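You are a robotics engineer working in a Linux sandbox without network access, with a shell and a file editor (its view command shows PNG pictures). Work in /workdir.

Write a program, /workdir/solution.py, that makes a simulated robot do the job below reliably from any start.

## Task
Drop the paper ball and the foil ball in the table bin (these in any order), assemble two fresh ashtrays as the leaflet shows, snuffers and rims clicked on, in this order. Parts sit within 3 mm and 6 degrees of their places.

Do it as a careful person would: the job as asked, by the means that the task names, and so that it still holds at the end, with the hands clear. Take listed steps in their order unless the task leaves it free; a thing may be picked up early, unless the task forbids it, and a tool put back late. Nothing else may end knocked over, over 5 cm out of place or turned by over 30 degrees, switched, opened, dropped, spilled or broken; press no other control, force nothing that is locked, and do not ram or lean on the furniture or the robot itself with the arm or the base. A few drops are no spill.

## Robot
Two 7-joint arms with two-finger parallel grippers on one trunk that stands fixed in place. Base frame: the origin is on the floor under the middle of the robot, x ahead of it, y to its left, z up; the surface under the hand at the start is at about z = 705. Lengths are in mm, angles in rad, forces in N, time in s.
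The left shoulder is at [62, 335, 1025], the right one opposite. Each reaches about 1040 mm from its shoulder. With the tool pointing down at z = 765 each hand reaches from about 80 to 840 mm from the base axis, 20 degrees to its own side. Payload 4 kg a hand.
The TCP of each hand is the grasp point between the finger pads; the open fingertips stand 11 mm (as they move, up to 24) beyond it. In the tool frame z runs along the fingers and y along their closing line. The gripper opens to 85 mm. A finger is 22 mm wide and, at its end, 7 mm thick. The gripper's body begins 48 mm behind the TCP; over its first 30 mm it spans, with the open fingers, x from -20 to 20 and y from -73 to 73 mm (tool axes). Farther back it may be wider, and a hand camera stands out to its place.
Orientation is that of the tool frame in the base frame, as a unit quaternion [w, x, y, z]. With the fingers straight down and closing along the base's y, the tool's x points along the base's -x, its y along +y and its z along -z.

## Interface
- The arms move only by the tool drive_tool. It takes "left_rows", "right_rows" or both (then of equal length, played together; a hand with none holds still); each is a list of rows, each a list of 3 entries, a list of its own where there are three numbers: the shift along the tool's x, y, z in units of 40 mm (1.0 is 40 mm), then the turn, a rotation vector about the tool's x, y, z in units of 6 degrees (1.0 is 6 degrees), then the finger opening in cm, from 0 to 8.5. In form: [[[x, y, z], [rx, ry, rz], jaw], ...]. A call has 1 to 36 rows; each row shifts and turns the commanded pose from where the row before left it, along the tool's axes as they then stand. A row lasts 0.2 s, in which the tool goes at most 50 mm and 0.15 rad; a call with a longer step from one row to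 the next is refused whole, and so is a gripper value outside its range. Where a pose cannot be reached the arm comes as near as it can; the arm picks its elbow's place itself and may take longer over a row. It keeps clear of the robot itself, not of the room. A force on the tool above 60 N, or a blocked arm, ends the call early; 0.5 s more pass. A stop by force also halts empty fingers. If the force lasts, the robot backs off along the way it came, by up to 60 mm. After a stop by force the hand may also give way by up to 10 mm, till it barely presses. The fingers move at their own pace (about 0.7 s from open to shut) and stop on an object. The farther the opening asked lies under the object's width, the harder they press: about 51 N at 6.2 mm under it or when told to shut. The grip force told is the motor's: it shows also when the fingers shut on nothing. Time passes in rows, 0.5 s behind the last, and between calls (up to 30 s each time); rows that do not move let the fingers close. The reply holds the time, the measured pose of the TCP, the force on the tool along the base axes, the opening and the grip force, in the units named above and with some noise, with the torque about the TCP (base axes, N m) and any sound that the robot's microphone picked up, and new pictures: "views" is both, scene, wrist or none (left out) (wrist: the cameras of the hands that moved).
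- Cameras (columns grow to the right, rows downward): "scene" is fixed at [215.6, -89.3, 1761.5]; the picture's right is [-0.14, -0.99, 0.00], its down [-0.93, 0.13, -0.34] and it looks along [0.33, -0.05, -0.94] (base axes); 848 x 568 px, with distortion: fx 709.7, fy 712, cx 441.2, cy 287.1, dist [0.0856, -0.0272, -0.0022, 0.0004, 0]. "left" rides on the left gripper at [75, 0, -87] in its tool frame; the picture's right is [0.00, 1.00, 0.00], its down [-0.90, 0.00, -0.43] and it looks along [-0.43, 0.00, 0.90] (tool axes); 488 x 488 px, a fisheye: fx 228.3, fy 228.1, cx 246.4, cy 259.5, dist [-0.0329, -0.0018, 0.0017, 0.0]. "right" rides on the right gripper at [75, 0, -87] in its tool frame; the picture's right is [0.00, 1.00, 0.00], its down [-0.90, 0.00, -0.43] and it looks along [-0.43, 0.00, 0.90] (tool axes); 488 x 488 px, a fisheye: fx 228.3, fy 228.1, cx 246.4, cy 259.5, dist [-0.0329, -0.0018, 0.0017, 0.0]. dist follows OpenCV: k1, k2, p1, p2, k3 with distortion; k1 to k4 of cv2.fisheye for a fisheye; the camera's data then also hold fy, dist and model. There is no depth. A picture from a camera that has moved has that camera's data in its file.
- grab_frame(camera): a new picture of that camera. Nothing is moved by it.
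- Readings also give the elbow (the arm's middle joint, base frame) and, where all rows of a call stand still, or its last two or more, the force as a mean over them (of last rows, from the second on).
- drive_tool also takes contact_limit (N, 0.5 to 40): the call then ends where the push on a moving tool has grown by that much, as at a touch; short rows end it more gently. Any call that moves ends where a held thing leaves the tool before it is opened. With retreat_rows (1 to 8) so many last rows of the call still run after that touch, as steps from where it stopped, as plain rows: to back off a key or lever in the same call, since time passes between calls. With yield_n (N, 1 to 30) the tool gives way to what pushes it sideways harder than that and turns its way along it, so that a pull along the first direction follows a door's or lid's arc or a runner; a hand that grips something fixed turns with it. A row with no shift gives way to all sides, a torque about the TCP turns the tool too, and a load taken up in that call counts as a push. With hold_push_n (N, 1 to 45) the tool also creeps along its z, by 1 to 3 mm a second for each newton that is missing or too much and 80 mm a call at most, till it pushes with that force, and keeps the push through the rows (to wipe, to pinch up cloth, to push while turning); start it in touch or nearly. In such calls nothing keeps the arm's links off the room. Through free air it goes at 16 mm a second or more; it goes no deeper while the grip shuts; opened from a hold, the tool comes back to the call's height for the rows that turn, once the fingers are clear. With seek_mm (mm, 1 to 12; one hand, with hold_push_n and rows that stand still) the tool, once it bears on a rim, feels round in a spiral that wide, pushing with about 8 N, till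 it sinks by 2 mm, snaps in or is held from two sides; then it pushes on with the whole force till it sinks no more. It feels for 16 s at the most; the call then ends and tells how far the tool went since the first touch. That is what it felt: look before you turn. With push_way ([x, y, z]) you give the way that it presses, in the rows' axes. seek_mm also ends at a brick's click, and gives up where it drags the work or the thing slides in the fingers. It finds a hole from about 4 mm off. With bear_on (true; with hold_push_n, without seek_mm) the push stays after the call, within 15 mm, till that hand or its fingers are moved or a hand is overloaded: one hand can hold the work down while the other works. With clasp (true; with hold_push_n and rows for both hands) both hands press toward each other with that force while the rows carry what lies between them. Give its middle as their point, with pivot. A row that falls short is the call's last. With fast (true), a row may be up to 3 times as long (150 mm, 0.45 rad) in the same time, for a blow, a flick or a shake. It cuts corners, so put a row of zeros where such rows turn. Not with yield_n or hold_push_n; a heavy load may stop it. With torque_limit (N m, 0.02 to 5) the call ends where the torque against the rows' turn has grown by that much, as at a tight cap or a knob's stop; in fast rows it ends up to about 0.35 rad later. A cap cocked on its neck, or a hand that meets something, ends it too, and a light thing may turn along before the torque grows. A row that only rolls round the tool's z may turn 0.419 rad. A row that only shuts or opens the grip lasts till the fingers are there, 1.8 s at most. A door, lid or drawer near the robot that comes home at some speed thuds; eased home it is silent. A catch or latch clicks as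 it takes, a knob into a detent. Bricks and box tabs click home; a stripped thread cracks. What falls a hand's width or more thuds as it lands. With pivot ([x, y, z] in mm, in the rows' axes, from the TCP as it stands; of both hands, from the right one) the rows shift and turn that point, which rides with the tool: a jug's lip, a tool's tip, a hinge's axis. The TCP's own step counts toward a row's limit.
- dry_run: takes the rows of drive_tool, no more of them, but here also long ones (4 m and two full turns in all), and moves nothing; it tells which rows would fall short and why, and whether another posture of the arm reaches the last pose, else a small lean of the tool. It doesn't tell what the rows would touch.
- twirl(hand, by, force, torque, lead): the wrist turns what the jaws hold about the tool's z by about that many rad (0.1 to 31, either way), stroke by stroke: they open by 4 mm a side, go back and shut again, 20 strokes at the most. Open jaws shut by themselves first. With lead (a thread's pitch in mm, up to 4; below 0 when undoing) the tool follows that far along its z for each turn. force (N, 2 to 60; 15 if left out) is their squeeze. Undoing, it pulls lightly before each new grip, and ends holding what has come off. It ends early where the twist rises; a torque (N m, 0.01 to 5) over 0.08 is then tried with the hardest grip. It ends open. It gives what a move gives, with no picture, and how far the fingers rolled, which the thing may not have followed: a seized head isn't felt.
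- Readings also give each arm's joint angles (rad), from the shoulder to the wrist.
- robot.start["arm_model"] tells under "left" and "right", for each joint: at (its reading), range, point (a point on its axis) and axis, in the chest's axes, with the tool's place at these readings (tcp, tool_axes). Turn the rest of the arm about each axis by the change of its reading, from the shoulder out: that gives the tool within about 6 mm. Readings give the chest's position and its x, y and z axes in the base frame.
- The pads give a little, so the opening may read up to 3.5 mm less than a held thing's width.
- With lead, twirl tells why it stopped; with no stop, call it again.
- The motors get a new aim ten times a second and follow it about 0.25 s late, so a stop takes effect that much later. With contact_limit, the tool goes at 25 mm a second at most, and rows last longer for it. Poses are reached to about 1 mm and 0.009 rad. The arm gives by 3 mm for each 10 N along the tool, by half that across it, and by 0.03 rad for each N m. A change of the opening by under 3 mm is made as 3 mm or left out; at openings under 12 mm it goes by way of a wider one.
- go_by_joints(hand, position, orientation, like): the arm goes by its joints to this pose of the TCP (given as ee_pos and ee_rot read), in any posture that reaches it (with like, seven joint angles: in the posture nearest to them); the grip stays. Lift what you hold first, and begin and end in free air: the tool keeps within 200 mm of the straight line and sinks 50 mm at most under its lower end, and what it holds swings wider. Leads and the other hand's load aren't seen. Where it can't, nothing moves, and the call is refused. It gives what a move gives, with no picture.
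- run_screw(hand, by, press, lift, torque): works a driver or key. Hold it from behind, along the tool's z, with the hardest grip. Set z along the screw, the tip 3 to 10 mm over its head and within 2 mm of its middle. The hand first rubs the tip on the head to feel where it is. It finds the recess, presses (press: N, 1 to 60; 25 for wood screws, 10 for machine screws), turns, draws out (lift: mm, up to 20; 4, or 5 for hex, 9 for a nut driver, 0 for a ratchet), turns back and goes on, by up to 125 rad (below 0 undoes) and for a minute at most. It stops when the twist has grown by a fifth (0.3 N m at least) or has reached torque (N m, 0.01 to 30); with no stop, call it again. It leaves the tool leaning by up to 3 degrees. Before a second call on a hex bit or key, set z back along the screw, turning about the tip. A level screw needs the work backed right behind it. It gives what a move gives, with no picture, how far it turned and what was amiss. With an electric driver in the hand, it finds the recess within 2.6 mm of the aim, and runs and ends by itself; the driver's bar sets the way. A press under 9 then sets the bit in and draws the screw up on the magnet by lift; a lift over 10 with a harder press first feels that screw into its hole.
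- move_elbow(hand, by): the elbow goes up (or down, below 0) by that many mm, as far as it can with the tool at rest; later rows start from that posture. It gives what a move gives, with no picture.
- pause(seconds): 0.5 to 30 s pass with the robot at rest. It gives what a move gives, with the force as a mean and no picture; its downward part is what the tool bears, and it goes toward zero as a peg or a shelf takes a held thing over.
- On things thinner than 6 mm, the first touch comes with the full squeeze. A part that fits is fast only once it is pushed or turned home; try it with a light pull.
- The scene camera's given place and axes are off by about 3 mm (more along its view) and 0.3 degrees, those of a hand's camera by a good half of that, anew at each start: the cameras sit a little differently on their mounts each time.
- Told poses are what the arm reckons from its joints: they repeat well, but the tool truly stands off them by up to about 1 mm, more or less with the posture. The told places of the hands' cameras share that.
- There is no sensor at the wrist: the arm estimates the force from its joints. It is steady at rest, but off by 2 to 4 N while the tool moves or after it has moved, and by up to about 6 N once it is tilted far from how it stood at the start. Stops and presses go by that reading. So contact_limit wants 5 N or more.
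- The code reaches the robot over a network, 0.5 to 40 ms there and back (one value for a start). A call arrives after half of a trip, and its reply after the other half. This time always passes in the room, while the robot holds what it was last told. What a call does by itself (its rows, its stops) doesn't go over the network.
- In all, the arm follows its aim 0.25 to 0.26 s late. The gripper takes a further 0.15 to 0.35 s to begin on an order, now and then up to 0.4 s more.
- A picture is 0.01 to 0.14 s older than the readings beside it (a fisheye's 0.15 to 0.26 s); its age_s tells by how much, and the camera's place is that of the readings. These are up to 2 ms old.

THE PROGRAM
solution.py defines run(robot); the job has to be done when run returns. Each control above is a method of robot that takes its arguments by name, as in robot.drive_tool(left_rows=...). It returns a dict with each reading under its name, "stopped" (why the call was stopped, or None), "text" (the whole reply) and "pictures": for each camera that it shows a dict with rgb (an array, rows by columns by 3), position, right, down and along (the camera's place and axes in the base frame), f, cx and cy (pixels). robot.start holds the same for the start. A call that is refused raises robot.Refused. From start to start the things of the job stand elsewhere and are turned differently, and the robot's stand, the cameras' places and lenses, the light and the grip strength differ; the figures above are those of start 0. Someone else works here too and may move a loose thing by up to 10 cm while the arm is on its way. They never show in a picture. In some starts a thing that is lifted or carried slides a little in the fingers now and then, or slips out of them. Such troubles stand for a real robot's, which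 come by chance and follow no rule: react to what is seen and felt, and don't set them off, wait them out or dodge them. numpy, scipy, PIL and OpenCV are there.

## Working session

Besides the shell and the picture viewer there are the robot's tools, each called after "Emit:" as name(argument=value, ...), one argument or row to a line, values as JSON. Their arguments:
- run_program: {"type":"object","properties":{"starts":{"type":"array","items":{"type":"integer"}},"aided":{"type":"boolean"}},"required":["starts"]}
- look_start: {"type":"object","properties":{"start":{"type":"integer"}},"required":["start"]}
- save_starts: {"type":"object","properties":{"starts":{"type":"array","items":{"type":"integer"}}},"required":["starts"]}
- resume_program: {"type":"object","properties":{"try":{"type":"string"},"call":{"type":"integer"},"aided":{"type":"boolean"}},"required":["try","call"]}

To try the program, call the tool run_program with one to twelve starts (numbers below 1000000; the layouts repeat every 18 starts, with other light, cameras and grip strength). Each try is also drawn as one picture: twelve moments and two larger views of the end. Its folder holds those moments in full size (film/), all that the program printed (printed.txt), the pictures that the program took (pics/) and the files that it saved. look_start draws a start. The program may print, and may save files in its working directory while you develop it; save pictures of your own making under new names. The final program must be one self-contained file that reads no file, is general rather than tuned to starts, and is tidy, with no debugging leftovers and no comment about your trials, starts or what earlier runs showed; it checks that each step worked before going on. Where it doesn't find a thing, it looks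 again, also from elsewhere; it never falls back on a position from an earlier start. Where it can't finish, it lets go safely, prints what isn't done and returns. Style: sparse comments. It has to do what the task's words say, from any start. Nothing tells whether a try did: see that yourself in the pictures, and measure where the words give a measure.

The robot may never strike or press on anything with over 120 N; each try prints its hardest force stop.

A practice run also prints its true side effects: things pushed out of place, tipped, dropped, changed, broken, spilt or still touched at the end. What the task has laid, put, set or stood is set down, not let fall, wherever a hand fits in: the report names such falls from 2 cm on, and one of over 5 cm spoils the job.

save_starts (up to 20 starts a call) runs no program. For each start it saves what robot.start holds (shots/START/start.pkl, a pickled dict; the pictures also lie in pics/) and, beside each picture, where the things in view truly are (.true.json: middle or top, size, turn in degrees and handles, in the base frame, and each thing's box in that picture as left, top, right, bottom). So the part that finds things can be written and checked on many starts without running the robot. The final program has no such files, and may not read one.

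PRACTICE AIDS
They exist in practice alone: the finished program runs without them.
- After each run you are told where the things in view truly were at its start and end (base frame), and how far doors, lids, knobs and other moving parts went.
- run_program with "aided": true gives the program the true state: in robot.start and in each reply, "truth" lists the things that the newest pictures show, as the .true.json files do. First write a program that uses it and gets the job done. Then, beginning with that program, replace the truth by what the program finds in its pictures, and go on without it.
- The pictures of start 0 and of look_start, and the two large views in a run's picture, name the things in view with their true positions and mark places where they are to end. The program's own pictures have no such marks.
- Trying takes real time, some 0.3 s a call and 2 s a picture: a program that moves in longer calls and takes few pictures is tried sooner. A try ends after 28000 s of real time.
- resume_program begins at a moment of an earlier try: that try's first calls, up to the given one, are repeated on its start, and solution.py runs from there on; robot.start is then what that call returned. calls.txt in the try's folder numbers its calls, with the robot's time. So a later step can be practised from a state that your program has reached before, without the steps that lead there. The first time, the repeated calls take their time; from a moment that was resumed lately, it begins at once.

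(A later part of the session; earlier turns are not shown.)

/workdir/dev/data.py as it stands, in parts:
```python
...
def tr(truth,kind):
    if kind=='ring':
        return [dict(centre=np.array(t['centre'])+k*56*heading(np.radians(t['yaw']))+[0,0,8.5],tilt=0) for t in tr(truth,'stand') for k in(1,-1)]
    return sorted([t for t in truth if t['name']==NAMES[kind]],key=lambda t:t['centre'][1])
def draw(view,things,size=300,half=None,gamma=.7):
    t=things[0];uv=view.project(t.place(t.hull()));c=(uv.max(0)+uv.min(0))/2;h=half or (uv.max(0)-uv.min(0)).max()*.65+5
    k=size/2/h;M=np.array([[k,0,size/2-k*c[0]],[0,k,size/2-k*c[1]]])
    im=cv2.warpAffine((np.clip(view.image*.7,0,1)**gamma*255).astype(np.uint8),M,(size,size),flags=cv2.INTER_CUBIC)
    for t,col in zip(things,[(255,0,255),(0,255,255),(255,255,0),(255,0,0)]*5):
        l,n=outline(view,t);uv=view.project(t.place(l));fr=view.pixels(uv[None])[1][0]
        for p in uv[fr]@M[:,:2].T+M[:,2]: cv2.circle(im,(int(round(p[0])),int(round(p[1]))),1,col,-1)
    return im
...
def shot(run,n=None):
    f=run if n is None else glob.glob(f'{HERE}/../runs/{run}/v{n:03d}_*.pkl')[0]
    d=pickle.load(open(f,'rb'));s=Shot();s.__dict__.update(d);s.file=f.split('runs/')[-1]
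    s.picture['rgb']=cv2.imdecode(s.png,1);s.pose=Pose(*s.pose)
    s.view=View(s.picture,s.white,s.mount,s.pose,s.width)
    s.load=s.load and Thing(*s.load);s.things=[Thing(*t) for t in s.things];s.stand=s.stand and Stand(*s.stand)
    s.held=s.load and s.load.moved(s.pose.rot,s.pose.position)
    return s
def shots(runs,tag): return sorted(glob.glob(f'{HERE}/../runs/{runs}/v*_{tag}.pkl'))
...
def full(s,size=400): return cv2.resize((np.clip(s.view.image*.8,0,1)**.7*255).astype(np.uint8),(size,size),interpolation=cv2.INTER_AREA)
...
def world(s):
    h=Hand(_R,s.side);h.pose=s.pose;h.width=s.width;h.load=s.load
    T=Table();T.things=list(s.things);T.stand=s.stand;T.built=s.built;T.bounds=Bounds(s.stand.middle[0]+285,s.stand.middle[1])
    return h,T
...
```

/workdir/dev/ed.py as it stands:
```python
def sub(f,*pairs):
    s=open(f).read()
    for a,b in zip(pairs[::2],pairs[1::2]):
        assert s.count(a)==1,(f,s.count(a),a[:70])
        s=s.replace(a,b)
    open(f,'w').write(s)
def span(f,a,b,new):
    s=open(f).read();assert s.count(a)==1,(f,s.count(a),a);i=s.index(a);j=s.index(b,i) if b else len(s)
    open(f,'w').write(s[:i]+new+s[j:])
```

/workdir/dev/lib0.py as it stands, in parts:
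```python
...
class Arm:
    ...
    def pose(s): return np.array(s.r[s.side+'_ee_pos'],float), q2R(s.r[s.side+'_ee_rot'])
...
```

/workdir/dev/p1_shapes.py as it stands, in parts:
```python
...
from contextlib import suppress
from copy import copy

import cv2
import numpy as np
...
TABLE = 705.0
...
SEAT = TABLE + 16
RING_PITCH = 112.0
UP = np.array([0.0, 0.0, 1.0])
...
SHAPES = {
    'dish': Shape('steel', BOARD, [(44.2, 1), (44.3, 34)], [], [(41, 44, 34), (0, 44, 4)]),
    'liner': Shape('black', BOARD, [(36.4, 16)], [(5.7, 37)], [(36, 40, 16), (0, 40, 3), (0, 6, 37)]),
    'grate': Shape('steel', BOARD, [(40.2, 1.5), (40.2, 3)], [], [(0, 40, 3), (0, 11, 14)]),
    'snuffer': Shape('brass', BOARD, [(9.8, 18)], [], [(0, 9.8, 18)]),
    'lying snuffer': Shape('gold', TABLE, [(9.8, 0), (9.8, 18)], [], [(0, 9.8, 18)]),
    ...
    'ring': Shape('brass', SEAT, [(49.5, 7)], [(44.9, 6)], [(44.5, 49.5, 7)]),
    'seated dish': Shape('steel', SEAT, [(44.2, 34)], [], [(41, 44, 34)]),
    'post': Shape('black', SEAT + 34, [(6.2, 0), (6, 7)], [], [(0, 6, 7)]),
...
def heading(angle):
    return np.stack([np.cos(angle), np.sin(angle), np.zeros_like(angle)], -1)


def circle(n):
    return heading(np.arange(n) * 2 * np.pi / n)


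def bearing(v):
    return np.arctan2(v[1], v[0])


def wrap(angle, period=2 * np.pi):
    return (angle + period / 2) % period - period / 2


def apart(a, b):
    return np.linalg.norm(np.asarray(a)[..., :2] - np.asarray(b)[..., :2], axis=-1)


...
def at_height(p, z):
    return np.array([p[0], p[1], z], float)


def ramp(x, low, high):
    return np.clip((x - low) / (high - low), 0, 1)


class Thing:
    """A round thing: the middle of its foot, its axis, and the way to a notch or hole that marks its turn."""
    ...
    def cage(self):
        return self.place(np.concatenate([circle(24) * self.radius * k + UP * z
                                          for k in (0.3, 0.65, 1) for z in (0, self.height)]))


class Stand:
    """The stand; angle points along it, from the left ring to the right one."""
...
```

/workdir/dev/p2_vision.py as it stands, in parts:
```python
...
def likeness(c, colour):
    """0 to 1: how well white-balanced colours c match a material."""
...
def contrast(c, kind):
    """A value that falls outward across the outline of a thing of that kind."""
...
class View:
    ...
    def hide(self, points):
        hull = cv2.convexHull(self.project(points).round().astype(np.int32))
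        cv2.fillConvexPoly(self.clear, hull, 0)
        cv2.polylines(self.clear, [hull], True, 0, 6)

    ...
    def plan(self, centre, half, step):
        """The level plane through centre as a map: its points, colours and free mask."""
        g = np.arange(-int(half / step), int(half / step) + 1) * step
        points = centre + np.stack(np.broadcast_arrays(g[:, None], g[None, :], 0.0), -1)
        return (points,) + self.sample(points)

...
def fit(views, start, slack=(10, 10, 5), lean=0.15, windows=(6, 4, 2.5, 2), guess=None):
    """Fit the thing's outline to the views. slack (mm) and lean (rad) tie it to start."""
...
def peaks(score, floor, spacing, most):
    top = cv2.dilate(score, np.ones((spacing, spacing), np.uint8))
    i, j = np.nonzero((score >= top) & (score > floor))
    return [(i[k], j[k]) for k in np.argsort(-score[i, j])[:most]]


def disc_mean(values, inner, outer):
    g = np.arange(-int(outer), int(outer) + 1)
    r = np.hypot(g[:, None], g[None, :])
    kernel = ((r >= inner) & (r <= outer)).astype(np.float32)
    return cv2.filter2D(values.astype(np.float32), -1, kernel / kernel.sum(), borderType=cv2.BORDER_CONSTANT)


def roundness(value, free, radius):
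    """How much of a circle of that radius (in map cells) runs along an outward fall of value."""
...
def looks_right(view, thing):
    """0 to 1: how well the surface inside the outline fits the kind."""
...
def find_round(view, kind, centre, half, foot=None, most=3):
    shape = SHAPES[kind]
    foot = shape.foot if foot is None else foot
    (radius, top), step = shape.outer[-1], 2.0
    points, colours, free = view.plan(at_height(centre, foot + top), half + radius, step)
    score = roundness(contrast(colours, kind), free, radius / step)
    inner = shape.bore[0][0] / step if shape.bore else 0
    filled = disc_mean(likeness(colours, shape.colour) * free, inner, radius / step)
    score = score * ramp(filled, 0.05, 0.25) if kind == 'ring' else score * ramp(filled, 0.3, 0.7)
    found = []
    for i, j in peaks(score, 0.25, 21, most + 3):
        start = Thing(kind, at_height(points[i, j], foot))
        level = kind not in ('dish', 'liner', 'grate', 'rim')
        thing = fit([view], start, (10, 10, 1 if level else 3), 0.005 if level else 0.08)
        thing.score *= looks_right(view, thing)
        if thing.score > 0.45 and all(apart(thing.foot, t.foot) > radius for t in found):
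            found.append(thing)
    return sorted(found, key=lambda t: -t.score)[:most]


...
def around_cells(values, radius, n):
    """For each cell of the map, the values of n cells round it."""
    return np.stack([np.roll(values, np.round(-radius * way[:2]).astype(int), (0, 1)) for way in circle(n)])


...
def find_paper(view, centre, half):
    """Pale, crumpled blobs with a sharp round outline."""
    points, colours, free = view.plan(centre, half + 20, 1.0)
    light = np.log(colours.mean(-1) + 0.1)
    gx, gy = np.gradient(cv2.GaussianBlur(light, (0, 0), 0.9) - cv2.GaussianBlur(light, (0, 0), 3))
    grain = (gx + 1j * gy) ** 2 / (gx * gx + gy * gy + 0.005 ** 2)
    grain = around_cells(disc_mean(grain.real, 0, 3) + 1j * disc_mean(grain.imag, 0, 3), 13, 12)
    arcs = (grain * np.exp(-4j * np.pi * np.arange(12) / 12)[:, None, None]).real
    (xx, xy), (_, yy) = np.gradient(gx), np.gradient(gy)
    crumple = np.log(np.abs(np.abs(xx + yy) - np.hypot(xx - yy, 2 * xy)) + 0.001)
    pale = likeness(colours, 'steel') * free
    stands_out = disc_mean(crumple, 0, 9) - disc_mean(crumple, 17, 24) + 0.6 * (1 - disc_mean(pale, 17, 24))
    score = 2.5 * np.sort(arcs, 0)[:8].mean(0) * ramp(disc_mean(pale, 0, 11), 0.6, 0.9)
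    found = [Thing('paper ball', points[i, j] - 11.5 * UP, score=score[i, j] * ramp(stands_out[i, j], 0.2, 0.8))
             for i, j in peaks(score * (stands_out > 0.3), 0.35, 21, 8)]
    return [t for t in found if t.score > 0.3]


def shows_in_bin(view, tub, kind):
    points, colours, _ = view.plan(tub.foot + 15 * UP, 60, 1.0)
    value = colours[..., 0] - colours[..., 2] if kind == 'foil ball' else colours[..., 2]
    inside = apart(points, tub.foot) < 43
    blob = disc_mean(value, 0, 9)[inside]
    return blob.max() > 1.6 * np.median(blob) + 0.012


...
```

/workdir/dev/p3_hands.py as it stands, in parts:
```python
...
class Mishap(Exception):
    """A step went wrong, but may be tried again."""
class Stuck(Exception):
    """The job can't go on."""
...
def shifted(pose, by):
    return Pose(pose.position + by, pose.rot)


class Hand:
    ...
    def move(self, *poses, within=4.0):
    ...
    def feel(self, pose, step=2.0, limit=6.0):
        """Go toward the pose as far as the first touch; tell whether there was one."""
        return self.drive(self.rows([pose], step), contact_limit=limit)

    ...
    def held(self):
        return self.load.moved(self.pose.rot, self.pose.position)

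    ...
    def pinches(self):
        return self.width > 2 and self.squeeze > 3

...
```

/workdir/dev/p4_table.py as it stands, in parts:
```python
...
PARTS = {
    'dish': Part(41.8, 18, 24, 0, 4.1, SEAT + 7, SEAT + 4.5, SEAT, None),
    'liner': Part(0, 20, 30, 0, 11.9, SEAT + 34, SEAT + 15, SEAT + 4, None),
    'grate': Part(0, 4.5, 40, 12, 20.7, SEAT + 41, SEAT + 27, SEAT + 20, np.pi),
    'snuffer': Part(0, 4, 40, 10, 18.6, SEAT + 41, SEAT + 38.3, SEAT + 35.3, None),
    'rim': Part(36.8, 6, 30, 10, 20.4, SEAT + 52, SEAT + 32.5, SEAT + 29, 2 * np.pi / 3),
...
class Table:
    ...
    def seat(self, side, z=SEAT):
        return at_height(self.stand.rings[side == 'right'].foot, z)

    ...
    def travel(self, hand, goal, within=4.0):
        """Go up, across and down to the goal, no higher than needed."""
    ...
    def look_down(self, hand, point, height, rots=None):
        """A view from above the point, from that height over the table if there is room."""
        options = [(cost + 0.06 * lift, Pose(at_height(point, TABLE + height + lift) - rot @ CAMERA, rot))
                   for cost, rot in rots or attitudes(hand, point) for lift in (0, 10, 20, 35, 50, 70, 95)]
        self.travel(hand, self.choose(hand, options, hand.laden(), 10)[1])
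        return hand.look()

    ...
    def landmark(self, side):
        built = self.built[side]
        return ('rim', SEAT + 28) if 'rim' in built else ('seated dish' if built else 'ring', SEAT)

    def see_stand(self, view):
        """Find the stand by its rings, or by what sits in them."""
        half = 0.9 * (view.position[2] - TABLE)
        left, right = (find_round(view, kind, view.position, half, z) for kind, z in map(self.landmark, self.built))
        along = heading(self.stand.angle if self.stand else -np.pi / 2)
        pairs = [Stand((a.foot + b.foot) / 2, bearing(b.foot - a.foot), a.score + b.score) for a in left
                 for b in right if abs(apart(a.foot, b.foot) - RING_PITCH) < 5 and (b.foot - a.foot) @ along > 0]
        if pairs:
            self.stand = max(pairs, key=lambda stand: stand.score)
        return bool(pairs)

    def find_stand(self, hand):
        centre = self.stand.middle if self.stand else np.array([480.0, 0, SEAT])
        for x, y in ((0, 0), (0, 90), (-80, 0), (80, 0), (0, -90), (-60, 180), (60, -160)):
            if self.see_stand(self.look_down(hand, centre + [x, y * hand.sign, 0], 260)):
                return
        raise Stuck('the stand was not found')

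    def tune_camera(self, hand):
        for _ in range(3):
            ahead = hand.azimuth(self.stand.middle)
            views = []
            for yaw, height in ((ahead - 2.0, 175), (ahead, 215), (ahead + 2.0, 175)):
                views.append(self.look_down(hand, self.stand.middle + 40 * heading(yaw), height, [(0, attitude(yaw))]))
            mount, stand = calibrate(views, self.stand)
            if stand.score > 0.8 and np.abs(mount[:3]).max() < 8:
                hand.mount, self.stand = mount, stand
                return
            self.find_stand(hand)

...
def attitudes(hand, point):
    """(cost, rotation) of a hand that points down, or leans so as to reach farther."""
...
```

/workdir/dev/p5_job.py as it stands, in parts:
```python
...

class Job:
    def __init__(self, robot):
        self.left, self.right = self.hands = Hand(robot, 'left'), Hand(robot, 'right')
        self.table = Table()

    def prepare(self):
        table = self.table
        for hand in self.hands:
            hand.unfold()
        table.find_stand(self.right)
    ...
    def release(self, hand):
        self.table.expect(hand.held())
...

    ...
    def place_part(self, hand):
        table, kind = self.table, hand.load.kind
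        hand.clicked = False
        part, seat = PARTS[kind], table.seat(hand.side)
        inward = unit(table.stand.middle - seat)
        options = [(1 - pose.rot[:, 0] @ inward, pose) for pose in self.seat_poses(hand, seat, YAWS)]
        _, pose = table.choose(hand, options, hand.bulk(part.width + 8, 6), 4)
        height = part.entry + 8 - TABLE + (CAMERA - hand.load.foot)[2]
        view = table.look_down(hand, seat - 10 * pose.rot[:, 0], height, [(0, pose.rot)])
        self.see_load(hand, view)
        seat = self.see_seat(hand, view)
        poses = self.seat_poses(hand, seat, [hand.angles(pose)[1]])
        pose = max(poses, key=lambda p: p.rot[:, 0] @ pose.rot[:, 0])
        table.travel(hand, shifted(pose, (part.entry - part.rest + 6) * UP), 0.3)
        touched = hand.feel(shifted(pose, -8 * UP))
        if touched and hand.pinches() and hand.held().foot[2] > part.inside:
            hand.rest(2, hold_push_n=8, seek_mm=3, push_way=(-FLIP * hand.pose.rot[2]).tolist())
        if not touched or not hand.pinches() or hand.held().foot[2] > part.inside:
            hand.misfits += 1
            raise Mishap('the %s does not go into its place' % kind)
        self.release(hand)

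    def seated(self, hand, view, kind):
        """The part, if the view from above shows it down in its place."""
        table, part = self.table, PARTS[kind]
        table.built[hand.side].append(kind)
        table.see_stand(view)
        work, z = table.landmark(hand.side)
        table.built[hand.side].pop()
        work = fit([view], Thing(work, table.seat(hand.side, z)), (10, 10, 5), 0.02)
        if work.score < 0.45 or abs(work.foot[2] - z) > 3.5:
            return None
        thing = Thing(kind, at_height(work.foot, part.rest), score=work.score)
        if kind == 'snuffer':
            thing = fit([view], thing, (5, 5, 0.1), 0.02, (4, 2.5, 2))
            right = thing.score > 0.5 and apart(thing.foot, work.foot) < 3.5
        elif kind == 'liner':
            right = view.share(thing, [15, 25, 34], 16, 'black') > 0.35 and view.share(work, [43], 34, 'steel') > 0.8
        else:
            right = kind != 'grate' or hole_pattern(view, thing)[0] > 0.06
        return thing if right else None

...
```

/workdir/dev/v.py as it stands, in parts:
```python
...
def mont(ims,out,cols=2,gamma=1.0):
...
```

```bash
cd /workdir/dev; cat > t_a.py <<'E'
from data import *
for n in (59,60,61):
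    s=shot('011_start53',n);print(n,[(k,[q['yaw'] for q in tr(s.truth,k)]) for k in ('dish','liner','grate','rim')])
ims=[]
for n in (30,33,34,37,38,40):
    s=shot('011_start51',n);h,T=world(s);print(n,s.tags,s.stand.middle,np.degrees(s.stand.angle))
    if s.load: s.view.hide(s.held.cage())
    half=.9*(s.view.position[2]-TABLE)
    for t in find_round(s.view,'seated dish',s.view.position,half,SEAT):print('   ',t.foot,round(t.score,2))
    ims.append(full(s))
mont(ims,'../view/b.png',3)
E
python3 t_a.py; cd ../runs; for s in 38 42 44 47 48 51 39; do echo == $s; grep -B7 -A1 "MISHAP the .* ball" 011_start$s/log.txt | cut -c1-150; done
```

```text
59 [('dish', [-40.0, 46.0]), ('liner', [-40.0, 114.0]), ('grate', [-87.0, -88.0]), ('rim', [32.0, 31.0])]
60 [('dish', [-40.0, 52.0]), ('liner', [-40.0, 119.0]), ('grate', [-87.0, -83.0]), ('rim', [32.0, 28.0])]
61 [('dish', [-40.0, 51.0]), ('liner', [-40.0, 120.0]), ('grate', [-87.0, -82.0]), ('rim', [32.0, 33.0])]
30 ['fit_part'] [400.58   4.19 721.  ] -89.76238348948775
    [399.98  59.16 721.3 ] 0.98
33 ['place_part', 'fit_part'] [400.58   4.19 721.  ] -89.76238348948775
    [400.7  -51.56 721.01] 1.0
    [513.9  -26.86 721.59] 0.66
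34 ['fit_part'] [457.3  -39.21 721.  ] -167.69004709752127
    [400.45  59.84 721.06] 0.8
37 ['place_part', 'fit_part'] [457.3  -39.21 721.  ] -167.69004709752127
    [400.04  59.52 721.72] 0.77
38 ['find_stand', 'see_seat', 'place_part', 'fit_part'] [457.3  -39.21 721.  ] -167.69004709752127
40 ['find_stand', 'see_seat', 'place_part', 'fit_part'] [457.3  -39.21 721.  ] -167.69004709752127
    [400.17  59.12 721.35] 0.99
== 38
  71.7 c40  look 12 pick_ball right [629.1  76.2 876. ] yaw 60 twist 0.46 [ 0.3  1.1 -0.5  1.1  0.5  1.1  0.2]
  73.4 c41  grip 46.0 45.9 0.0
  76.7 c42  feel False [591.7  11.9 731.4] left [-0.  -0.7 -0.1] F [0.8 0.3 0.5] None
  78.2 c43  grip 22.5 22.1 0.0
  79.3 c44  grip 19.3 19.3 0.0
  80.5 c45  grip 16.1 16.0 0.1
  81.5 c46  grip 12.9 13.2 0.0
  81.5 c46 MISHAP the foil ball was missed
  86.7 c51  look 13 locate right [590.5  12.5 892.5] yaw 30 twist -0.06 [ 0.3  0.9 -0.4  1.4  0.4  0.9 -0.4]
== 42
  93.6 c56  look 15 bin_ball right [ 639.2 -187.   929.7] yaw 30 twist 0.31 [-0.1  0.8 -0.6  1.5  0.5  1.  -0. ]
  93.6 c56 in bin True
  93.6 c56 DONE right foil ball cpu 7 

  96.8 c59  look 16 locate right [643.5  38.6 890. ] yaw 30 twist -0.05 [ 0.3  1.  -0.5  1.1  0.5  1.1 -0.3]
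  96.8 c59 located paper ball [637.5  43.6 719. ] tilt 0.0 sc 0.46 ERR [-1.5  8.6 -1. ] true tilt 0 yaw -97.0
 100.7 c62  look 17 pick_ball right [652.2 115.9 877.2] yaw 79 twist 0.81 [ 0.4  1.2 -0.6  0.7  0.6  1.4  0.6]
 100.7 c62 MISHAP the paper ball is not where it was seen
 106.2 c67  look 18 locate right [638.6  42.  889.6] yaw 50 twist 0.33 [ 0.3  1.  -0.6  1.1  0.6  1.1  0. ]
 106.2 c67 located paper ball [637.6  43.  719. ] tilt 0.0 sc 0.56 ERR [-1.4  8.  -1. ] true tilt 0 yaw -97.0
 113.9 c72  look 19 pick_ball right [636.9 -35.8 877.5] yaw -90 twist -2.15 [ 0.5  1.2 -0.1  0.7  0.1  1.3 -2.2]
 113.9 c72 MISHAP the paper ball is not where it was seen
 121.1 c77  look 20 locate right [637.5  41.2 889.5] yaw 20 twist -0.25 [ 0.4  1.  -0.5  1.1  0.4  1.1 -0.5]
== 44
  98.8 c57  look 15 bin_ball right [ 587.4 -288.6  931.9] yaw 20 twist 0.29 [-0.3  0.7 -0.6  1.7  0.5  0.9 -0.1]
  98.8 c57 in bin True
  98.8 c57 DONE right foil ball cpu 9 

 101.8 c60  look 16 locate right [ 529.9 -100.1  891.4] yaw 20 twist -0.14 [ 0.1  0.7 -0.5  1.8  0.5  0.7 -0.6]
 101.8 c60 located paper ball [521.9 -92.1 719. ] tilt 0.0 sc 0.45 ERR [-8.1  4.9 -1. ] true tilt 0 yaw -91.0
 106.4 c63  look 17 pick_ball right [510.9 -19.1 879.7] yaw 100 twist 1.26 [ 0.   1.  -0.8  1.5  0.8  1.   0.6]
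 106.4 c63 MISHAP the paper ball is not where it was seen
 112.5 c68  look 18 locate right [521.9 -95.6 892. ] yaw 40 twist 0.25 [ 0.   0.8 -0.6  1.8  0.6  0.8 -0.3]
== 47
 106.1 c64  look 17 pick_ball right [689.4 130.8 887.9] yaw 70 twist 0.64 [ 0.4  1.2 -0.5  0.7  0.6  1.2  0.4]
 108.0 c65  grip 46.0 46.1 0.0
 111.3 c66  feel False [675.6  68.2 737.3] left [ 0.1  0.6 -0.5] F [-0.2 -0.4  1.6] None
 113.0 c67  grip 22.5 22.1 0.1
 114.2 c68  grip 19.3 19.2 0.0
 115.3 c69  grip 16.1 16.0 0.0
 116.4 c70  grip 12.9 13.1 0.1
 116.4 c70 MISHAP the paper ball was missed
 122.5 c75  look 18 locate right [677.1  69.7 890.1] yaw 50 twist 0.33 [ 0.4  1.1 -0.5  0.8  0.5  1.3  0.1]
== 48
 102.0 c64  look 17 pick_ball right [577.   88.1 877.3] yaw 90 twist 0.97 [ 0.3  1.1 -0.7  1.1  0.7  1.2  0.6]
 103.8 c65  grip 46.0 46.0 0.1
 107.1 c66  feel False [578.6  14.1 735.2] left [-0.1  0.1 -0.3] F [1.5 1.7 2.6] None
 108.8 c67  grip 22.5 22.0 0.0
 110.0 c68  grip 19.3 19.2 0.2
 111.1 c69  grip 16.1 16.0 0.1
 112.2 c70  grip 12.9 13.2 0.0
 112.2 c70 MISHAP the paper ball was missed
 118.7 c75  look 18 locate right [577.6  13.2 890. ] yaw 50 twist 0.31 [ 0.2  0.9 -0.6  1.4  0.6  1.  -0.1]
== 51
  93.6 c56  look 15 bin_ball right [ 578.3 -200.6  930.4] yaw 30 twist 0.31 [-0.2  0.7 -0.6  1.7  0.5  0.9 -0.1]
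  93.6 c56 in bin True
  93.6 c56 DONE right foil ball cpu 7 

  96.7 c59  look 16 locate right [560.4   9.8 890.4] yaw 30 twist -0.09 [ 0.3  0.8 -0.5  1.5  0.5  0.9 -0.5]
  96.7 c59 located paper ball [563.4  10.8 719. ] tilt 0.0 sc 0.81 ERR [ 4.4  0.8 -1. ] true tilt 0 yaw -101.0
 100.2 c62  look 17 pick_ball right [603.9  76.2 878.5] yaw 60 twist 0.44 [ 0.3  1.1 -0.6  1.2  0.6  1.1  0.1]
 100.2 c62 MISHAP the paper ball is not where it was seen
 105.0 c67  look 18 locate right [565.6  11.  891.2] yaw 50 twist 0.31 [ 0.2  0.9 -0.6  1.5  0.6  1.  -0.1]
== 39
 100.3 c56  look 15 bin_ball right [ 580.4 -276.9  931.5] yaw 20 twist 0.28 [-0.3  0.7 -0.5  1.8  0.4  0.8 -0.1]
 100.3 c56 in bin True
 100.3 c56 DONE right foil ball cpu 8 

 103.5 c59  look 16 locate right [575.5 -94.1 892.3] yaw 20 twist -0.10 [ 0.1  0.8 -0.5  1.7  0.5  0.8 -0.5]
 103.5 c59 located paper ball [573.5 -85.1 719. ] tilt 0.0 sc 0.60 ERR [-1.5  8.9 -1. ] true tilt 0 yaw -90.0
 108.6 c63  look 17 pick_ball right [573.5 -12.9 878.9] yaw 90 twist 1.13 [ 0.1  1.  -0.8  1.4  0.7  1.1  0.6]
 108.6 c63 MISHAP the paper ball is not where it was seen
 114.4 c68  look 18 locate right [575.  -84.  891.7] yaw 40 twist 0.28 [ 0.1  0.8 -0.6  1.6  0.5  0.9 -0.2]
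 114.4 c68 located paper ball [578. -92. 719.] tilt 0.0 sc 1.07 ERR [ 3.  2. -1.] true tilt 0 yaw -90.0
 118.7 c73  look 19 pick_ball right [626.9 -33.6 879.1] yaw 50 twist 0.43 [ 0.1  1.  -0.6  1.3  0.6  1.   0. ]
 118.7 c73 MISHAP the paper ball is not where it was seen
 123.7 c78  look 20 locate right [578.2 -90.2 891.9] yaw 40 twist 0.30 [ 0.1  0.8 -0.6  1.6  0.6  0.9 -0.1]
```

View /workdir/view/b.png

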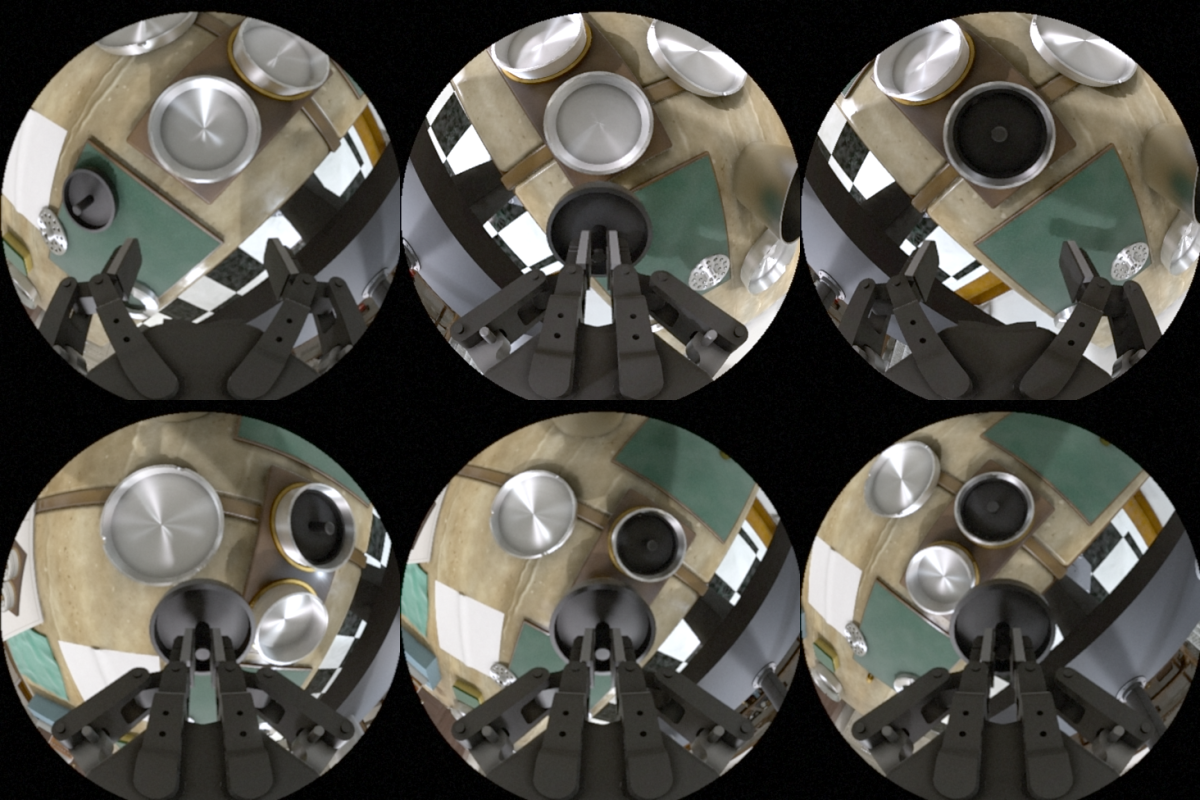

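```bash
cd /workdir/dev; cat > t_a.py <<'E'
from data import *
ims=[];E=[]
for f in shots('011*','locate')+shots('011*','pick_ball'):
    s=shot(f)
    if 'pick_ball' not in s.tags: continue
    q=tr(s.truth,'paper ball')
    if not q: continue
    c=np.array(q[0]['centre'])
    if s.tags[0]=='locate' and apart(c,s.view.position)>25: continue
    if s.tags[0]=='pick_ball' and apart(c,s.pose.position)>25: continue
    F=find_paper(s.view,at_height(c,719),30)
    e=apart(F[0].middle,c) if F else 99
    E.append(e)
    if e>4:
        print(s.file,e);ims.append(draw(s.view,[Thing('paper ball',c-11.5*UP)]+F[:1],240,45))
print(np.sort(E))
mont(ims,'../view/b.png',5)
E
python3 t_a.py
```

```text
011_start38/v022_locate.pkl 4.123105625617661
011_start39/v016_locate.pkl 10.198039027185569
011_start44/v016_locate.pkl 9.433981132056603
011_start47/v016_locate.pkl 4.123105625617661
011_start53/v016_locate.pkl 13.0
011_start39/v019_pick_ball.pkl 5.0
011_start39/v021_pick_ball.pkl 5.0990195135927845
011_start47/v017_pick_ball.pkl 4.47213595499958
011_start47/v020_pick_ball.pkl 5.0
[ 0.    1.    1.    1.    1.41  1.41  1.41  1.41  1.41  1.41  2.    2.    2.    2.    2.    2.24  2.24  2.24  2.24  2.24  2.24  2.24  2.83  3.    3.16  3.16  3.16  3.16  3.16  3.61  3.61  4.12  4.12
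  4.47  5.    5.    5.1   9.43 10.2  13.  ]
```

View /workdir/view/b.png

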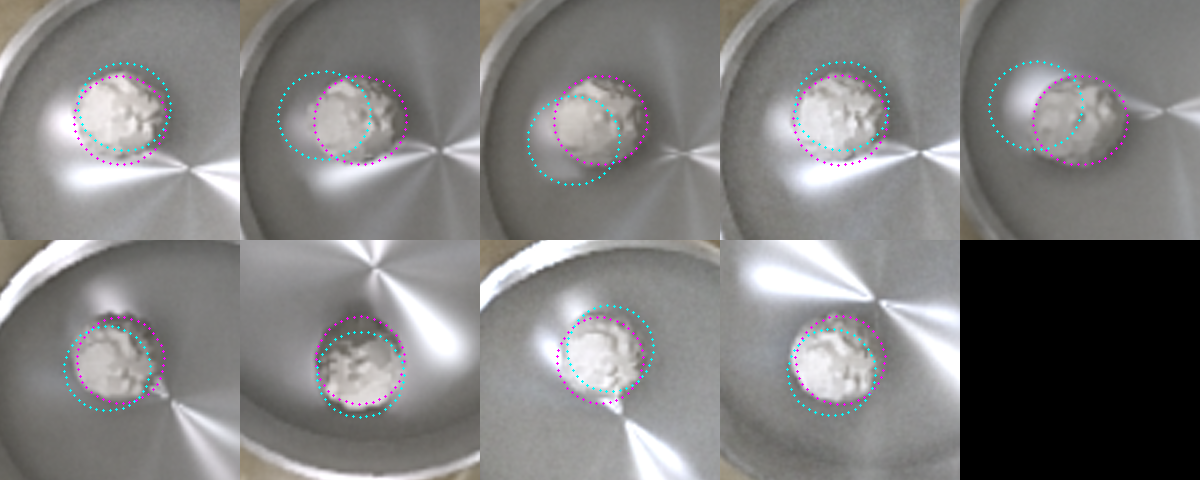

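```bash
cd /workdir/dev; cat > t_a.py <<'E'
from data import *
R={}
def feats(view,centre):
    points, colours, free = view.plan(centre, 50, 1.0)
    light = np.log(colours.mean(-1) + 0.1)
    gx, gy = np.gradient(cv2.GaussianBlur(light, (0, 0), 0.9) - cv2.GaussianBlur(light, (0, 0), 3))
    grain = (gx + 1j * gy) ** 2 / (gx * gx + gy * gy + 0.005 ** 2)
    grain = around_cells(disc_mean(grain.real, 0, 3) + 1j * disc_mean(grain.imag, 0, 3), 13, 12)
    arcs = (grain * np.exp(-4j * np.pi * np.arange(12) / 12)[:, None, None]).real
    (xx, xy), (_, yy) = np.gradient(gx), np.gradient(gy)
    crumple = np.log(np.abs(np.abs(xx + yy) - np.hypot(xx - yy, 2 * xy)) + 0.001)
    pale = likeness(colours, 'steel') * free
    so = disc_mean(crumple, 0, 9) - disc_mean(crumple, 17, 24)
    A=2.5 * np.sort(arcs, 0)[:8].mean(0)
    P=ramp(disc_mean(pale, 0, 11), 0.6, 0.9)
    C13=disc_mean(crumple,0,13);C15=disc_mean(crumple,0,15)
    sharp=np.log(np.abs(xx+yy)+np.hypot(xx-yy,2*xy)+.002);S=disc_mean(sharp,0,15);S2=disc_mean(sharp,10,15)
    return points,dict(A=A*P,C13=C13+P,C15=C15+P,S=S+P,S2=S2+P,AC=A*P+C13,AC2=A*P+2*C15,AS=A*P+S,AS2=A*P+2*S,AS3=A*P+2*S2,AS4=A*P+4*S)
for f in shots('0[01][01789]*','locate')+shots('0[01][01789]*','pick_ball'):
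    s=shot(f)
    if 'pick_ball' not in s.tags: continue
    q=tr(s.truth,'paper ball')
    if not q: continue
    c=np.array(q[0]['centre'])
    if s.tags[0]=='locate' and apart(c,s.view.position)>25: continue
    if s.tags[0]=='pick_ball' and apart(c,s.pose.position)>25: continue
    F=find_paper(s.view,at_height(c,719),30)
    if not F: print('none',s.file);continue
    pts,D=feats(s.view,F[0].middle)
    for k,v in D.items():
        v=np.where(apart(pts,F[0].middle)<14,v,-99);i=np.unravel_index(v.argmax(),v.shape)
        R.setdefault(k,[]).append(apart(pts[i],c))
for k,v in R.items():print(k,len(v),np.percentile(v,[50,80,95,100]))
E
python3 t_a.py
```

```text
none 008_start20/v018_locate.pkl
none 008_start20/v020_locate.pkl
none 008_start33/v022_locate.pkl
A 74 [ 2.24  3.61  5.03 13.  ]
C13 74 [ 2.24  3.16  5.03 10.44]
C15 74 [1.21 2.   3.16 4.24]
S 74 [ 1.41  4.4  12.65 13.15]
S2 74 [1.41 2.24 3.61 4.  ]
AC 74 [2.24 3.   4.12 5.1 ]
AC2 74 [1.41 2.24 3.16 5.1 ]
AS 74 [2.   2.47 4.04 5.1 ]
AS2 74 [1.41 2.24 3.74 6.71]
AS3 74 [1.41 2.24 3.61 4.12]
AS4 74 [1.   2.24 3.74 6.71]
```

```bash
cd /workdir/dev; python3 - <<'E'
from ed import *
span('p2_vision.py',"    score = 2.5 * np.sort(arcs, 0)[:8]","def shows_in_bin",'''    pale = ramp(disc_mean(pale, 0, 11), 0.6, 0.9)
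    score, middle = 2.5 * np.sort(arcs, 0)[:8].mean(0) * pale, disc_mean(crumple, 0, 15) + pale
    found = []
    for i, j in peaks(score * (stands_out > 0.3), 0.35, 21, 8):
        near = apart(points, points[i, j]) < 14
        foot = points[near][middle[near].argmax()] - 11.5 * UP
        found.append(Thing('paper ball', foot, score=score[i, j] * ramp(stands_out[i, j], 0.2, 0.8)))
    return [t for t in found if t.score > 0.3]


''')
sub('p2_vision.py',"score = score * ramp(filled, 0.05, 0.25) if kind == 'ring' else score * ramp(filled, 0.3, 0.7)",
"score *= ramp(filled, 0.05, 0.25) if kind in ('ring', 'seated dish') else ramp(filled, 0.3, 0.7)")
sub('p4_table.py','''        along = heading(self.stand.angle if self.stand else -np.pi / 2)
        pairs = [Stand((a.foot + b.foot) / 2, bearing(b.foot - a.foot), a.score + b.score) for a in left
                 for b in right if abs(apart(a.foot, b.foot) - RING_PITCH) < 5 and (b.foot - a.foot) @ along > 0]
''','''        angle, play = (self.stand.angle, 0.6) if self.stand else (-np.pi / 2, np.pi / 2)
        pairs = [Stand((a.foot + b.foot) / 2, bearing(b.foot - a.foot), a.score + b.score)
                 for a in left for b in right if abs(apart(a.foot, b.foot) - RING_PITCH) < 4]
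        pairs = [stand for stand in pairs if abs(wrap(stand.angle - angle)) < play]
''')
span('p5_job.py',"        table.travel(hand, shifted(pose, (part.entry - part.rest + 6) * UP), 0.3)","    def seated(",'''        table.travel(hand, shifted(pose, (part.entry - part.rest + 6) * UP))
        if not lower_into(hand, pose, part):
            hand.misfits += 1
            raise Mishap('the %s does not go into its place' % kind)
        self.release(hand)

''')
sub('p5_job.py','''class Job:
''','''def lower_into(hand, pose, part):
    """Lower the load to the pose, trying a little to each side where it catches; tell whether it is in."""
    for aside in (0 * UP, *(1.2 * circle(3)), *(-1.2 * circle(3)), *(2.2 * circle(6))):
        hand.move(shifted(pose, aside + (part.entry - part.rest + 4) * UP), within=0.3)
        touched = hand.feel(shifted(pose, aside - 8 * UP))
        if not hand.pinches() or hand.held().foot[2] < part.inside:
            return touched and hand.pinches()
    return False


class Job:
''')
E
cat > t_a.py <<'E'
from data import *
for tag in ('place_part','fit_part','find_stand'):
  R={}
  for f in shots('011*',tag):
    s=shot(f);h,T=world(s)
    if s.load: s.view.hide(s.held.cage())
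    q=tr(s.truth,'stand')
    if not q: continue
    a=np.radians(q[0]['yaw']);a=wrap(a+np.pi/2,np.pi)-np.pi/2
    T.stand=Stand(q[0]['centre'],a)
    if tag=='fit_part': T.built[s.side].append(list(PARTS)[len(T.built[s.side])])
    ok=T.see_stand(s.view)
    R.setdefault((len(T.built['left']),len(T.built['right'])),[]).append((ok,apart(T.stand.middle,q[0]['centre']),abs(np.degrees(T.stand.angle-a))))
  for k,v in sorted(R.items()):
    v=np.array(v);print(tag,k,len(v),'found %.2f'%v[:,0].mean(),v[:,1:].max(0))
E
python3 t_a.py
```

```text
place_part (0, 0) 12 found 1.00 [1.81 0.51]
place_part (0, 1) 12 found 0.08 [0.72 0.96]
place_part (1, 1) 12 found 0.33 [2.02 0.41]
place_part (1, 2) 12 found 0.00 [0. 0.]
place_part (2, 2) 11 found 0.91 [2.13 0.74]
place_part (2, 3) 11 found 0.55 [1.48 0.41]
place_part (3, 3) 11 found 0.45 [1.98 0.51]
place_part (3, 4) 11 found 0.00 [0. 0.]
place_part (4, 4) 11 found 0.73 [1.64 0.43]
place_part (4, 5) 11 found 0.00 [0. 0.]
fit_part (0, 1) 12 found 1.00 [1.75 0.91]
fit_part (1, 1) 12 found 0.08 [0.47 0.75]
fit_part (1, 2) 12 found 0.67 [1.83 0.78]
fit_part (2, 2) 11 found 0.00 [0. 0.]
fit_part (2, 3) 13 found 0.77 [2.06 0.73]
fit_part (3, 3) 11 found 0.64 [1.39 0.71]
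fit_part (3, 4) 11 found 0.73 [2.96 0.76]
fit_part (4, 4) 12 found 0.33 [1.15 0.57]
fit_part (4, 5) 14 found 0.93 [2.05 0.85]
fit_part (5, 5) 13 found 0.54 [1.7  0.88]Traceback (most recent call last):
  File "/workdir/dev/t_a.py", line 5, in <module>
    s=shot(f);h,T=world(s)
                  ~~~~~^^^
  File "/workdir/dev/data.py", line 50, in world
    T=Table();T.things=list(s.things);T.stand=s.stand;T.built=s.built;T.bounds=Bounds(s.stand.middle[0]+285,s.stand.middle[1])
                                                                                      ^^^^^^^^^^^^^^
AttributeError: 'NoneType' object has no attribute 'middle'
```

```bash
cd /workdir/dev; grep -n "def lower_into" p5_job.py; cat > t_a.py <<'E'
from data import *
import sys
if len(sys.argv)>1: SHAPES['seated dish']=SHAPES['seated dish']._replace(outer=[(44.2,float(sys.argv[1])),(44.2,34)])
for tag in ('place_part','fit_part','find_stand'):
  R={}
  for f in shots('011*',tag):
    s=shot(f)
    if not s.stand: continue
    h,T=world(s)
    if s.load: s.view.hide(s.held.cage())
    q=tr(s.truth,'stand')
    if not q: continue
    a=np.radians(q[0]['yaw']);a=wrap(a+np.pi/2,np.pi)-np.pi/2
    T.stand=Stand(q[0]['centre'],a)
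    if tag=='fit_part': T.built[s.side].append(list(PARTS)[len(T.built[s.side])])
    ok=T.see_stand(s.view)
    R.setdefault((len(T.built['left']),len(T.built['right'])),[]).append((ok,apart(T.stand.middle,q[0]['centre']),abs(np.degrees(T.stand.angle-a))))
  print(tag,' '.join('%d%d:%.2f'%(*k,np.mean(v,0)[0]) for k,v in sorted(R.items())),np.max([np.max(v,0) for v in R.values()],0))
E
python3 t_a.py > /tmp/a1 & python3 t_a.py 8 > /tmp/a2; wait; cat /tmp/a1 /tmp/a2
```

```text
51:def lower_into(hand, pose, part):
place_part 00:1.00 01:0.08 11:0.33 12:0.00 22:0.91 23:0.55 33:0.45 34:0.00 44:0.73 45:0.00 [1.   2.13 0.96]
fit_part 01:1.00 11:0.08 12:0.67 22:0.00 23:0.77 33:0.64 34:0.73 44:0.33 45:0.93 55:0.54 [1.   2.96 0.91]
find_stand 12:0.14 [1.   1.   0.65]
place_part 00:1.00 01:0.08 11:0.33 12:0.00 22:0.91 23:0.55 33:0.45 34:0.00 44:0.73 45:0.00 [1.   2.06 0.89]
fit_part 01:1.00 11:0.33 12:0.75 22:0.09 23:0.77 33:0.73 34:0.64 44:0.50 45:1.00 55:0.54 [1.   2.99 0.91]
find_stand 12:0.14 [1.   1.03 0.73]
```

```bash
cd /workdir/dev; cat > t_a.py <<'E'
from data import *
SHAPES['seated dish']=SHAPES['seated dish']._replace(outer=[(44.2,8),(44.2,34)])
ims=[]
F=shots('011_start4[23]','place_part')+shots('011_start51','find_stand')[1:]
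for f in F:
    s=shot(f)
    h,T=world(s)
    if not T.built['right']: continue
    if s.load: s.view.hide(s.held.cage())
    q=tr(s.truth,'stand')
    if not q: continue
    a=np.radians(q[0]['yaw']);a=wrap(a+np.pi/2,np.pi)-np.pi/2
    T.stand=Stand(q[0]['centre'],a)
    if T.see_stand(s.view): continue
    for side in T.built:
        k,z=T.landmark(side);p=T.seat(side,z)
        if find_round(s.view,k,p,20,z): continue
        t=fit([s.view],Thing(k,p),(10,10,1),.005)
        pts,c,fr=s.view.plan(at_height(p,z+SHAPES[k].outer[-1][1]),70,2.)
        r=roundness(contrast(c,k),fr,SHAPES[k].outer[-1][0]/2)[33:38,33:38].max()
        print(s.file,side,k,T.built[side][-1:],'d %.0f'%apart(p,s.view.position),'fit %.2f looks %.2f round %.2f'%(t.score,looks_right(s.view,t),r),t.foot-p)
        ims.append(draw(s.view,[t],200))
mont(ims[:24],'../view/b.png',6)
E
python3 t_a.py
```

```text
011_start42/v035_place_part.pkl left seated dish ['dish'] d 123 fit 0.83 looks 1.00 round 0.35 [ 1.33 -1.05 -0.64]
011_start42/v051_place_part.pkl left seated dish ['grate'] d 124 fit 0.73 looks 1.00 round 0.26 [ 0.98 -1.03 -0.56]
011_start42/v063_place_part.pkl right rim ['rim'] d 120 fit 0.36 looks 0.88 round 0.26 [ 1.52  0.16 -0.25]
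011_start43/v027_place_part.pkl right seated dish ['dish'] d 123 fit 0.68 looks 1.00 round 0.16 [ 0.07  1.09 -0.61]
011_start43/v035_place_part.pkl right seated dish ['liner'] d 123 fit 0.75 looks 1.00 round 0.22 [-0.22  1.3  -0.56]
011_start43/v065_place_part.pkl right rim ['rim'] d 121 fit 0.60 looks 1.00 round 0.31 [ 0.6   0.7  -0.39]
011_start51/v038_find_stand.pkl left seated dish ['dish'] d 113 fit 0.00 looks 0.00 round 0.00 [0. 0. 0.]
011_start51/v041_find_stand.pkl left seated dish ['dish'] d 169 fit 0.00 looks 0.00 round 0.00 [0. 0. 0.]
011_start51/v042_find_stand.pkl left seated dish ['dish'] d 197 fit 0.28 looks 1.00 round 0.24 [-0.46  0.94 -0.01]
011_start51/v042_find_stand.pkl right seated dish ['liner'] d 95 fit 0.50 looks 1.00 round 0.26 [ 1.67 -0.78  0.04]
011_start51/v043_find_stand.pkl right seated dish ['liner'] d 194 fit 0.78 looks 1.00 round 0.22 [ 1.36  0.17 -0.01]
011_start51/v044_find_stand.pkl left seated dish ['dish'] d 283 fit 0.30 looks 0.00 round 0.00 [ 6.38 -1.2  -0.04]
011_start51/v044_find_stand.pkl right seated dish ['liner'] d 187 fit 0.00 looks 0.00 round 0.00 [0. 0. 0.]
```

View /workdir/view/b.png

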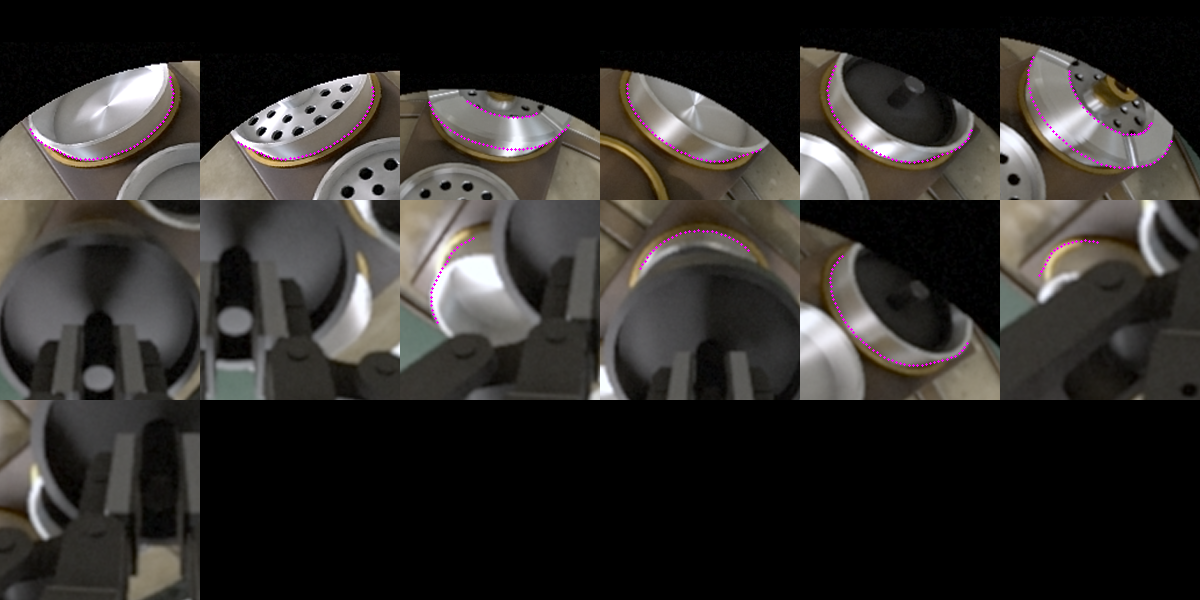

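```bash
cd /workdir/dev; python3 - <<'E'
from ed import *
sub('p1_shapes.py',"SEAT, [(44.2, 34)], []","SEAT, [(44.2, 8), (44.2, 34)], []")
span('p4_table.py',"    def see_stand(self, view):","    def tune_camera",'''    def see_stand(self, view):
        """Find the stand by its rings, or by what sits in them."""
        def sightings(side):
            kind, z = self.landmark(side)
            found = find_round(view, kind, view.position, 0.9 * (view.position[2] - TABLE), z)
            if self.stand:
                found.append(fit([view], Thing(kind, self.seat(side, z)), (10, 10, 1), 0.005))
            return [t for t in found if t.score > 0.5]

        angle, play = (self.stand.angle, 0.6) if self.stand else (-np.pi / 2, np.pi / 2)
        pairs = [Stand((a.foot + b.foot) / 2, bearing(b.foot - a.foot), a.score + b.score)
                 for a, b in product(*map(sightings, self.built)) if abs(apart(a.foot, b.foot) - RING_PITCH) < 4]
        pairs = [stand for stand in pairs if abs(wrap(stand.angle - angle)) < play]
        if pairs:
            self.stand = max(pairs, key=lambda stand: stand.score)
        return bool(pairs)

    def find_stand(self, hand):
        last = self.stand or Stand([480, 0], -np.pi / 2)
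        rots = [(cost + 10 * abs(rot[:, 0] @ heading(last.angle)), rot) for cost, rot in attitudes(hand, last.middle)]
        for x, y in ((0, 0), (0, 90), (-80, 0), (80, 0), (0, -90), (-60, 180), (60, -160)):
            if self.see_stand(self.look_down(hand, last.middle + [x, y * hand.sign, 0], 260, rots)):
                return
        raise Stuck('the stand was not found')

''')
sub('p1_shapes.py',"from copy import copy\n","from copy import copy\nfrom itertools import product\n")
E
cat > t_a.py <<'E'
from data import *
for tag in ('place_part','fit_part'):
  R={}
  for f in shots('011*',tag):
    s=shot(f)
    if not s.stand: continue
    h,T=world(s)
    if s.load: s.view.hide(s.held.cage())
    q=tr(s.truth,'stand')
    if not q: continue
    a=np.radians(q[0]['yaw']);a=wrap(a+np.pi/2,np.pi)-np.pi/2
    T.stand=Stand(q[0]['centre'],a)
    if tag=='fit_part': T.built[s.side].append(list(PARTS)[len(T.built[s.side])])
    ok=T.see_stand(s.view)
    R.setdefault((len(T.built['left']),len(T.built['right'])),[]).append((ok,apart(T.stand.middle,q[0]['centre']),abs(np.degrees(T.stand.angle-a))))
  print(tag,' '.join('%d%d:%.2f'%(*k,np.mean(v,0)[0]) for k,v in sorted(R.items())),np.max([np.max(v,0) for v in R.values()],0))
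E
python3 t_a.py; cat x_grip.py | head -20; grep -h "slipped\|left the tool" ../runs/0{08,09,10,11}*/log.txt | cut -c1-100 | grep slipped | awk '{print $5,$6}' | sort | uniq -c
```

```text
place_part 00:1.00 01:1.00 11:1.00 12:1.00 22:1.00 23:1.00 33:1.00 34:1.00 44:1.00 45:0.18 [1.   2.06 0.89]
fit_part 01:1.00 11:1.00 12:1.00 22:1.00 23:1.00 33:1.00 34:1.00 44:1.00 45:1.00 55:1.00 [1.   2.99 0.91]
def _exp(robot):
    job=Job(robot);T=job.table
    job.prepare()
    for hand in job.hands:
        for k in range(9):
            tips,sq=[(4,10),(4,15),(1.5,10)][k%3]
            PARTS['snuffer']=PARTS['snuffer']._replace(tips=tips,squeeze=sq)
            try:
                hand.jaw=85.
                job.fetch_part(hand,'snuffer')
                if hand.load.kind!='snuffer':
                    job.set_down(hand);continue
                p0=hand.pose;out=[]
                for d in ([0,0,30],[60,-60*hand.sign,30],[-30,60*hand.sign,30],[0,0,30]):
                    hand.move(shifted(p0,np.array(d,float)))
                    if not d[0]:
                        hand.look()
                        q=min([q for q in _S.truth if q['name']=='brass snuffer'],key=lambda q:apart(q['centre'],hand.pose.position))
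                        out.append('%s t%s w%.1f F%.0f'%((q['centre']-hand.pose.position)@hand.pose.rot,q['tilt'],hand.width,hand.squeeze))
                _p('EXP',hand.side,tips,sq,*out)
      1 1.5 10
      1 4 10
      1 foil ball
      1 lying snuffer
      2 rim slipped
      4 snuffer slipped
```

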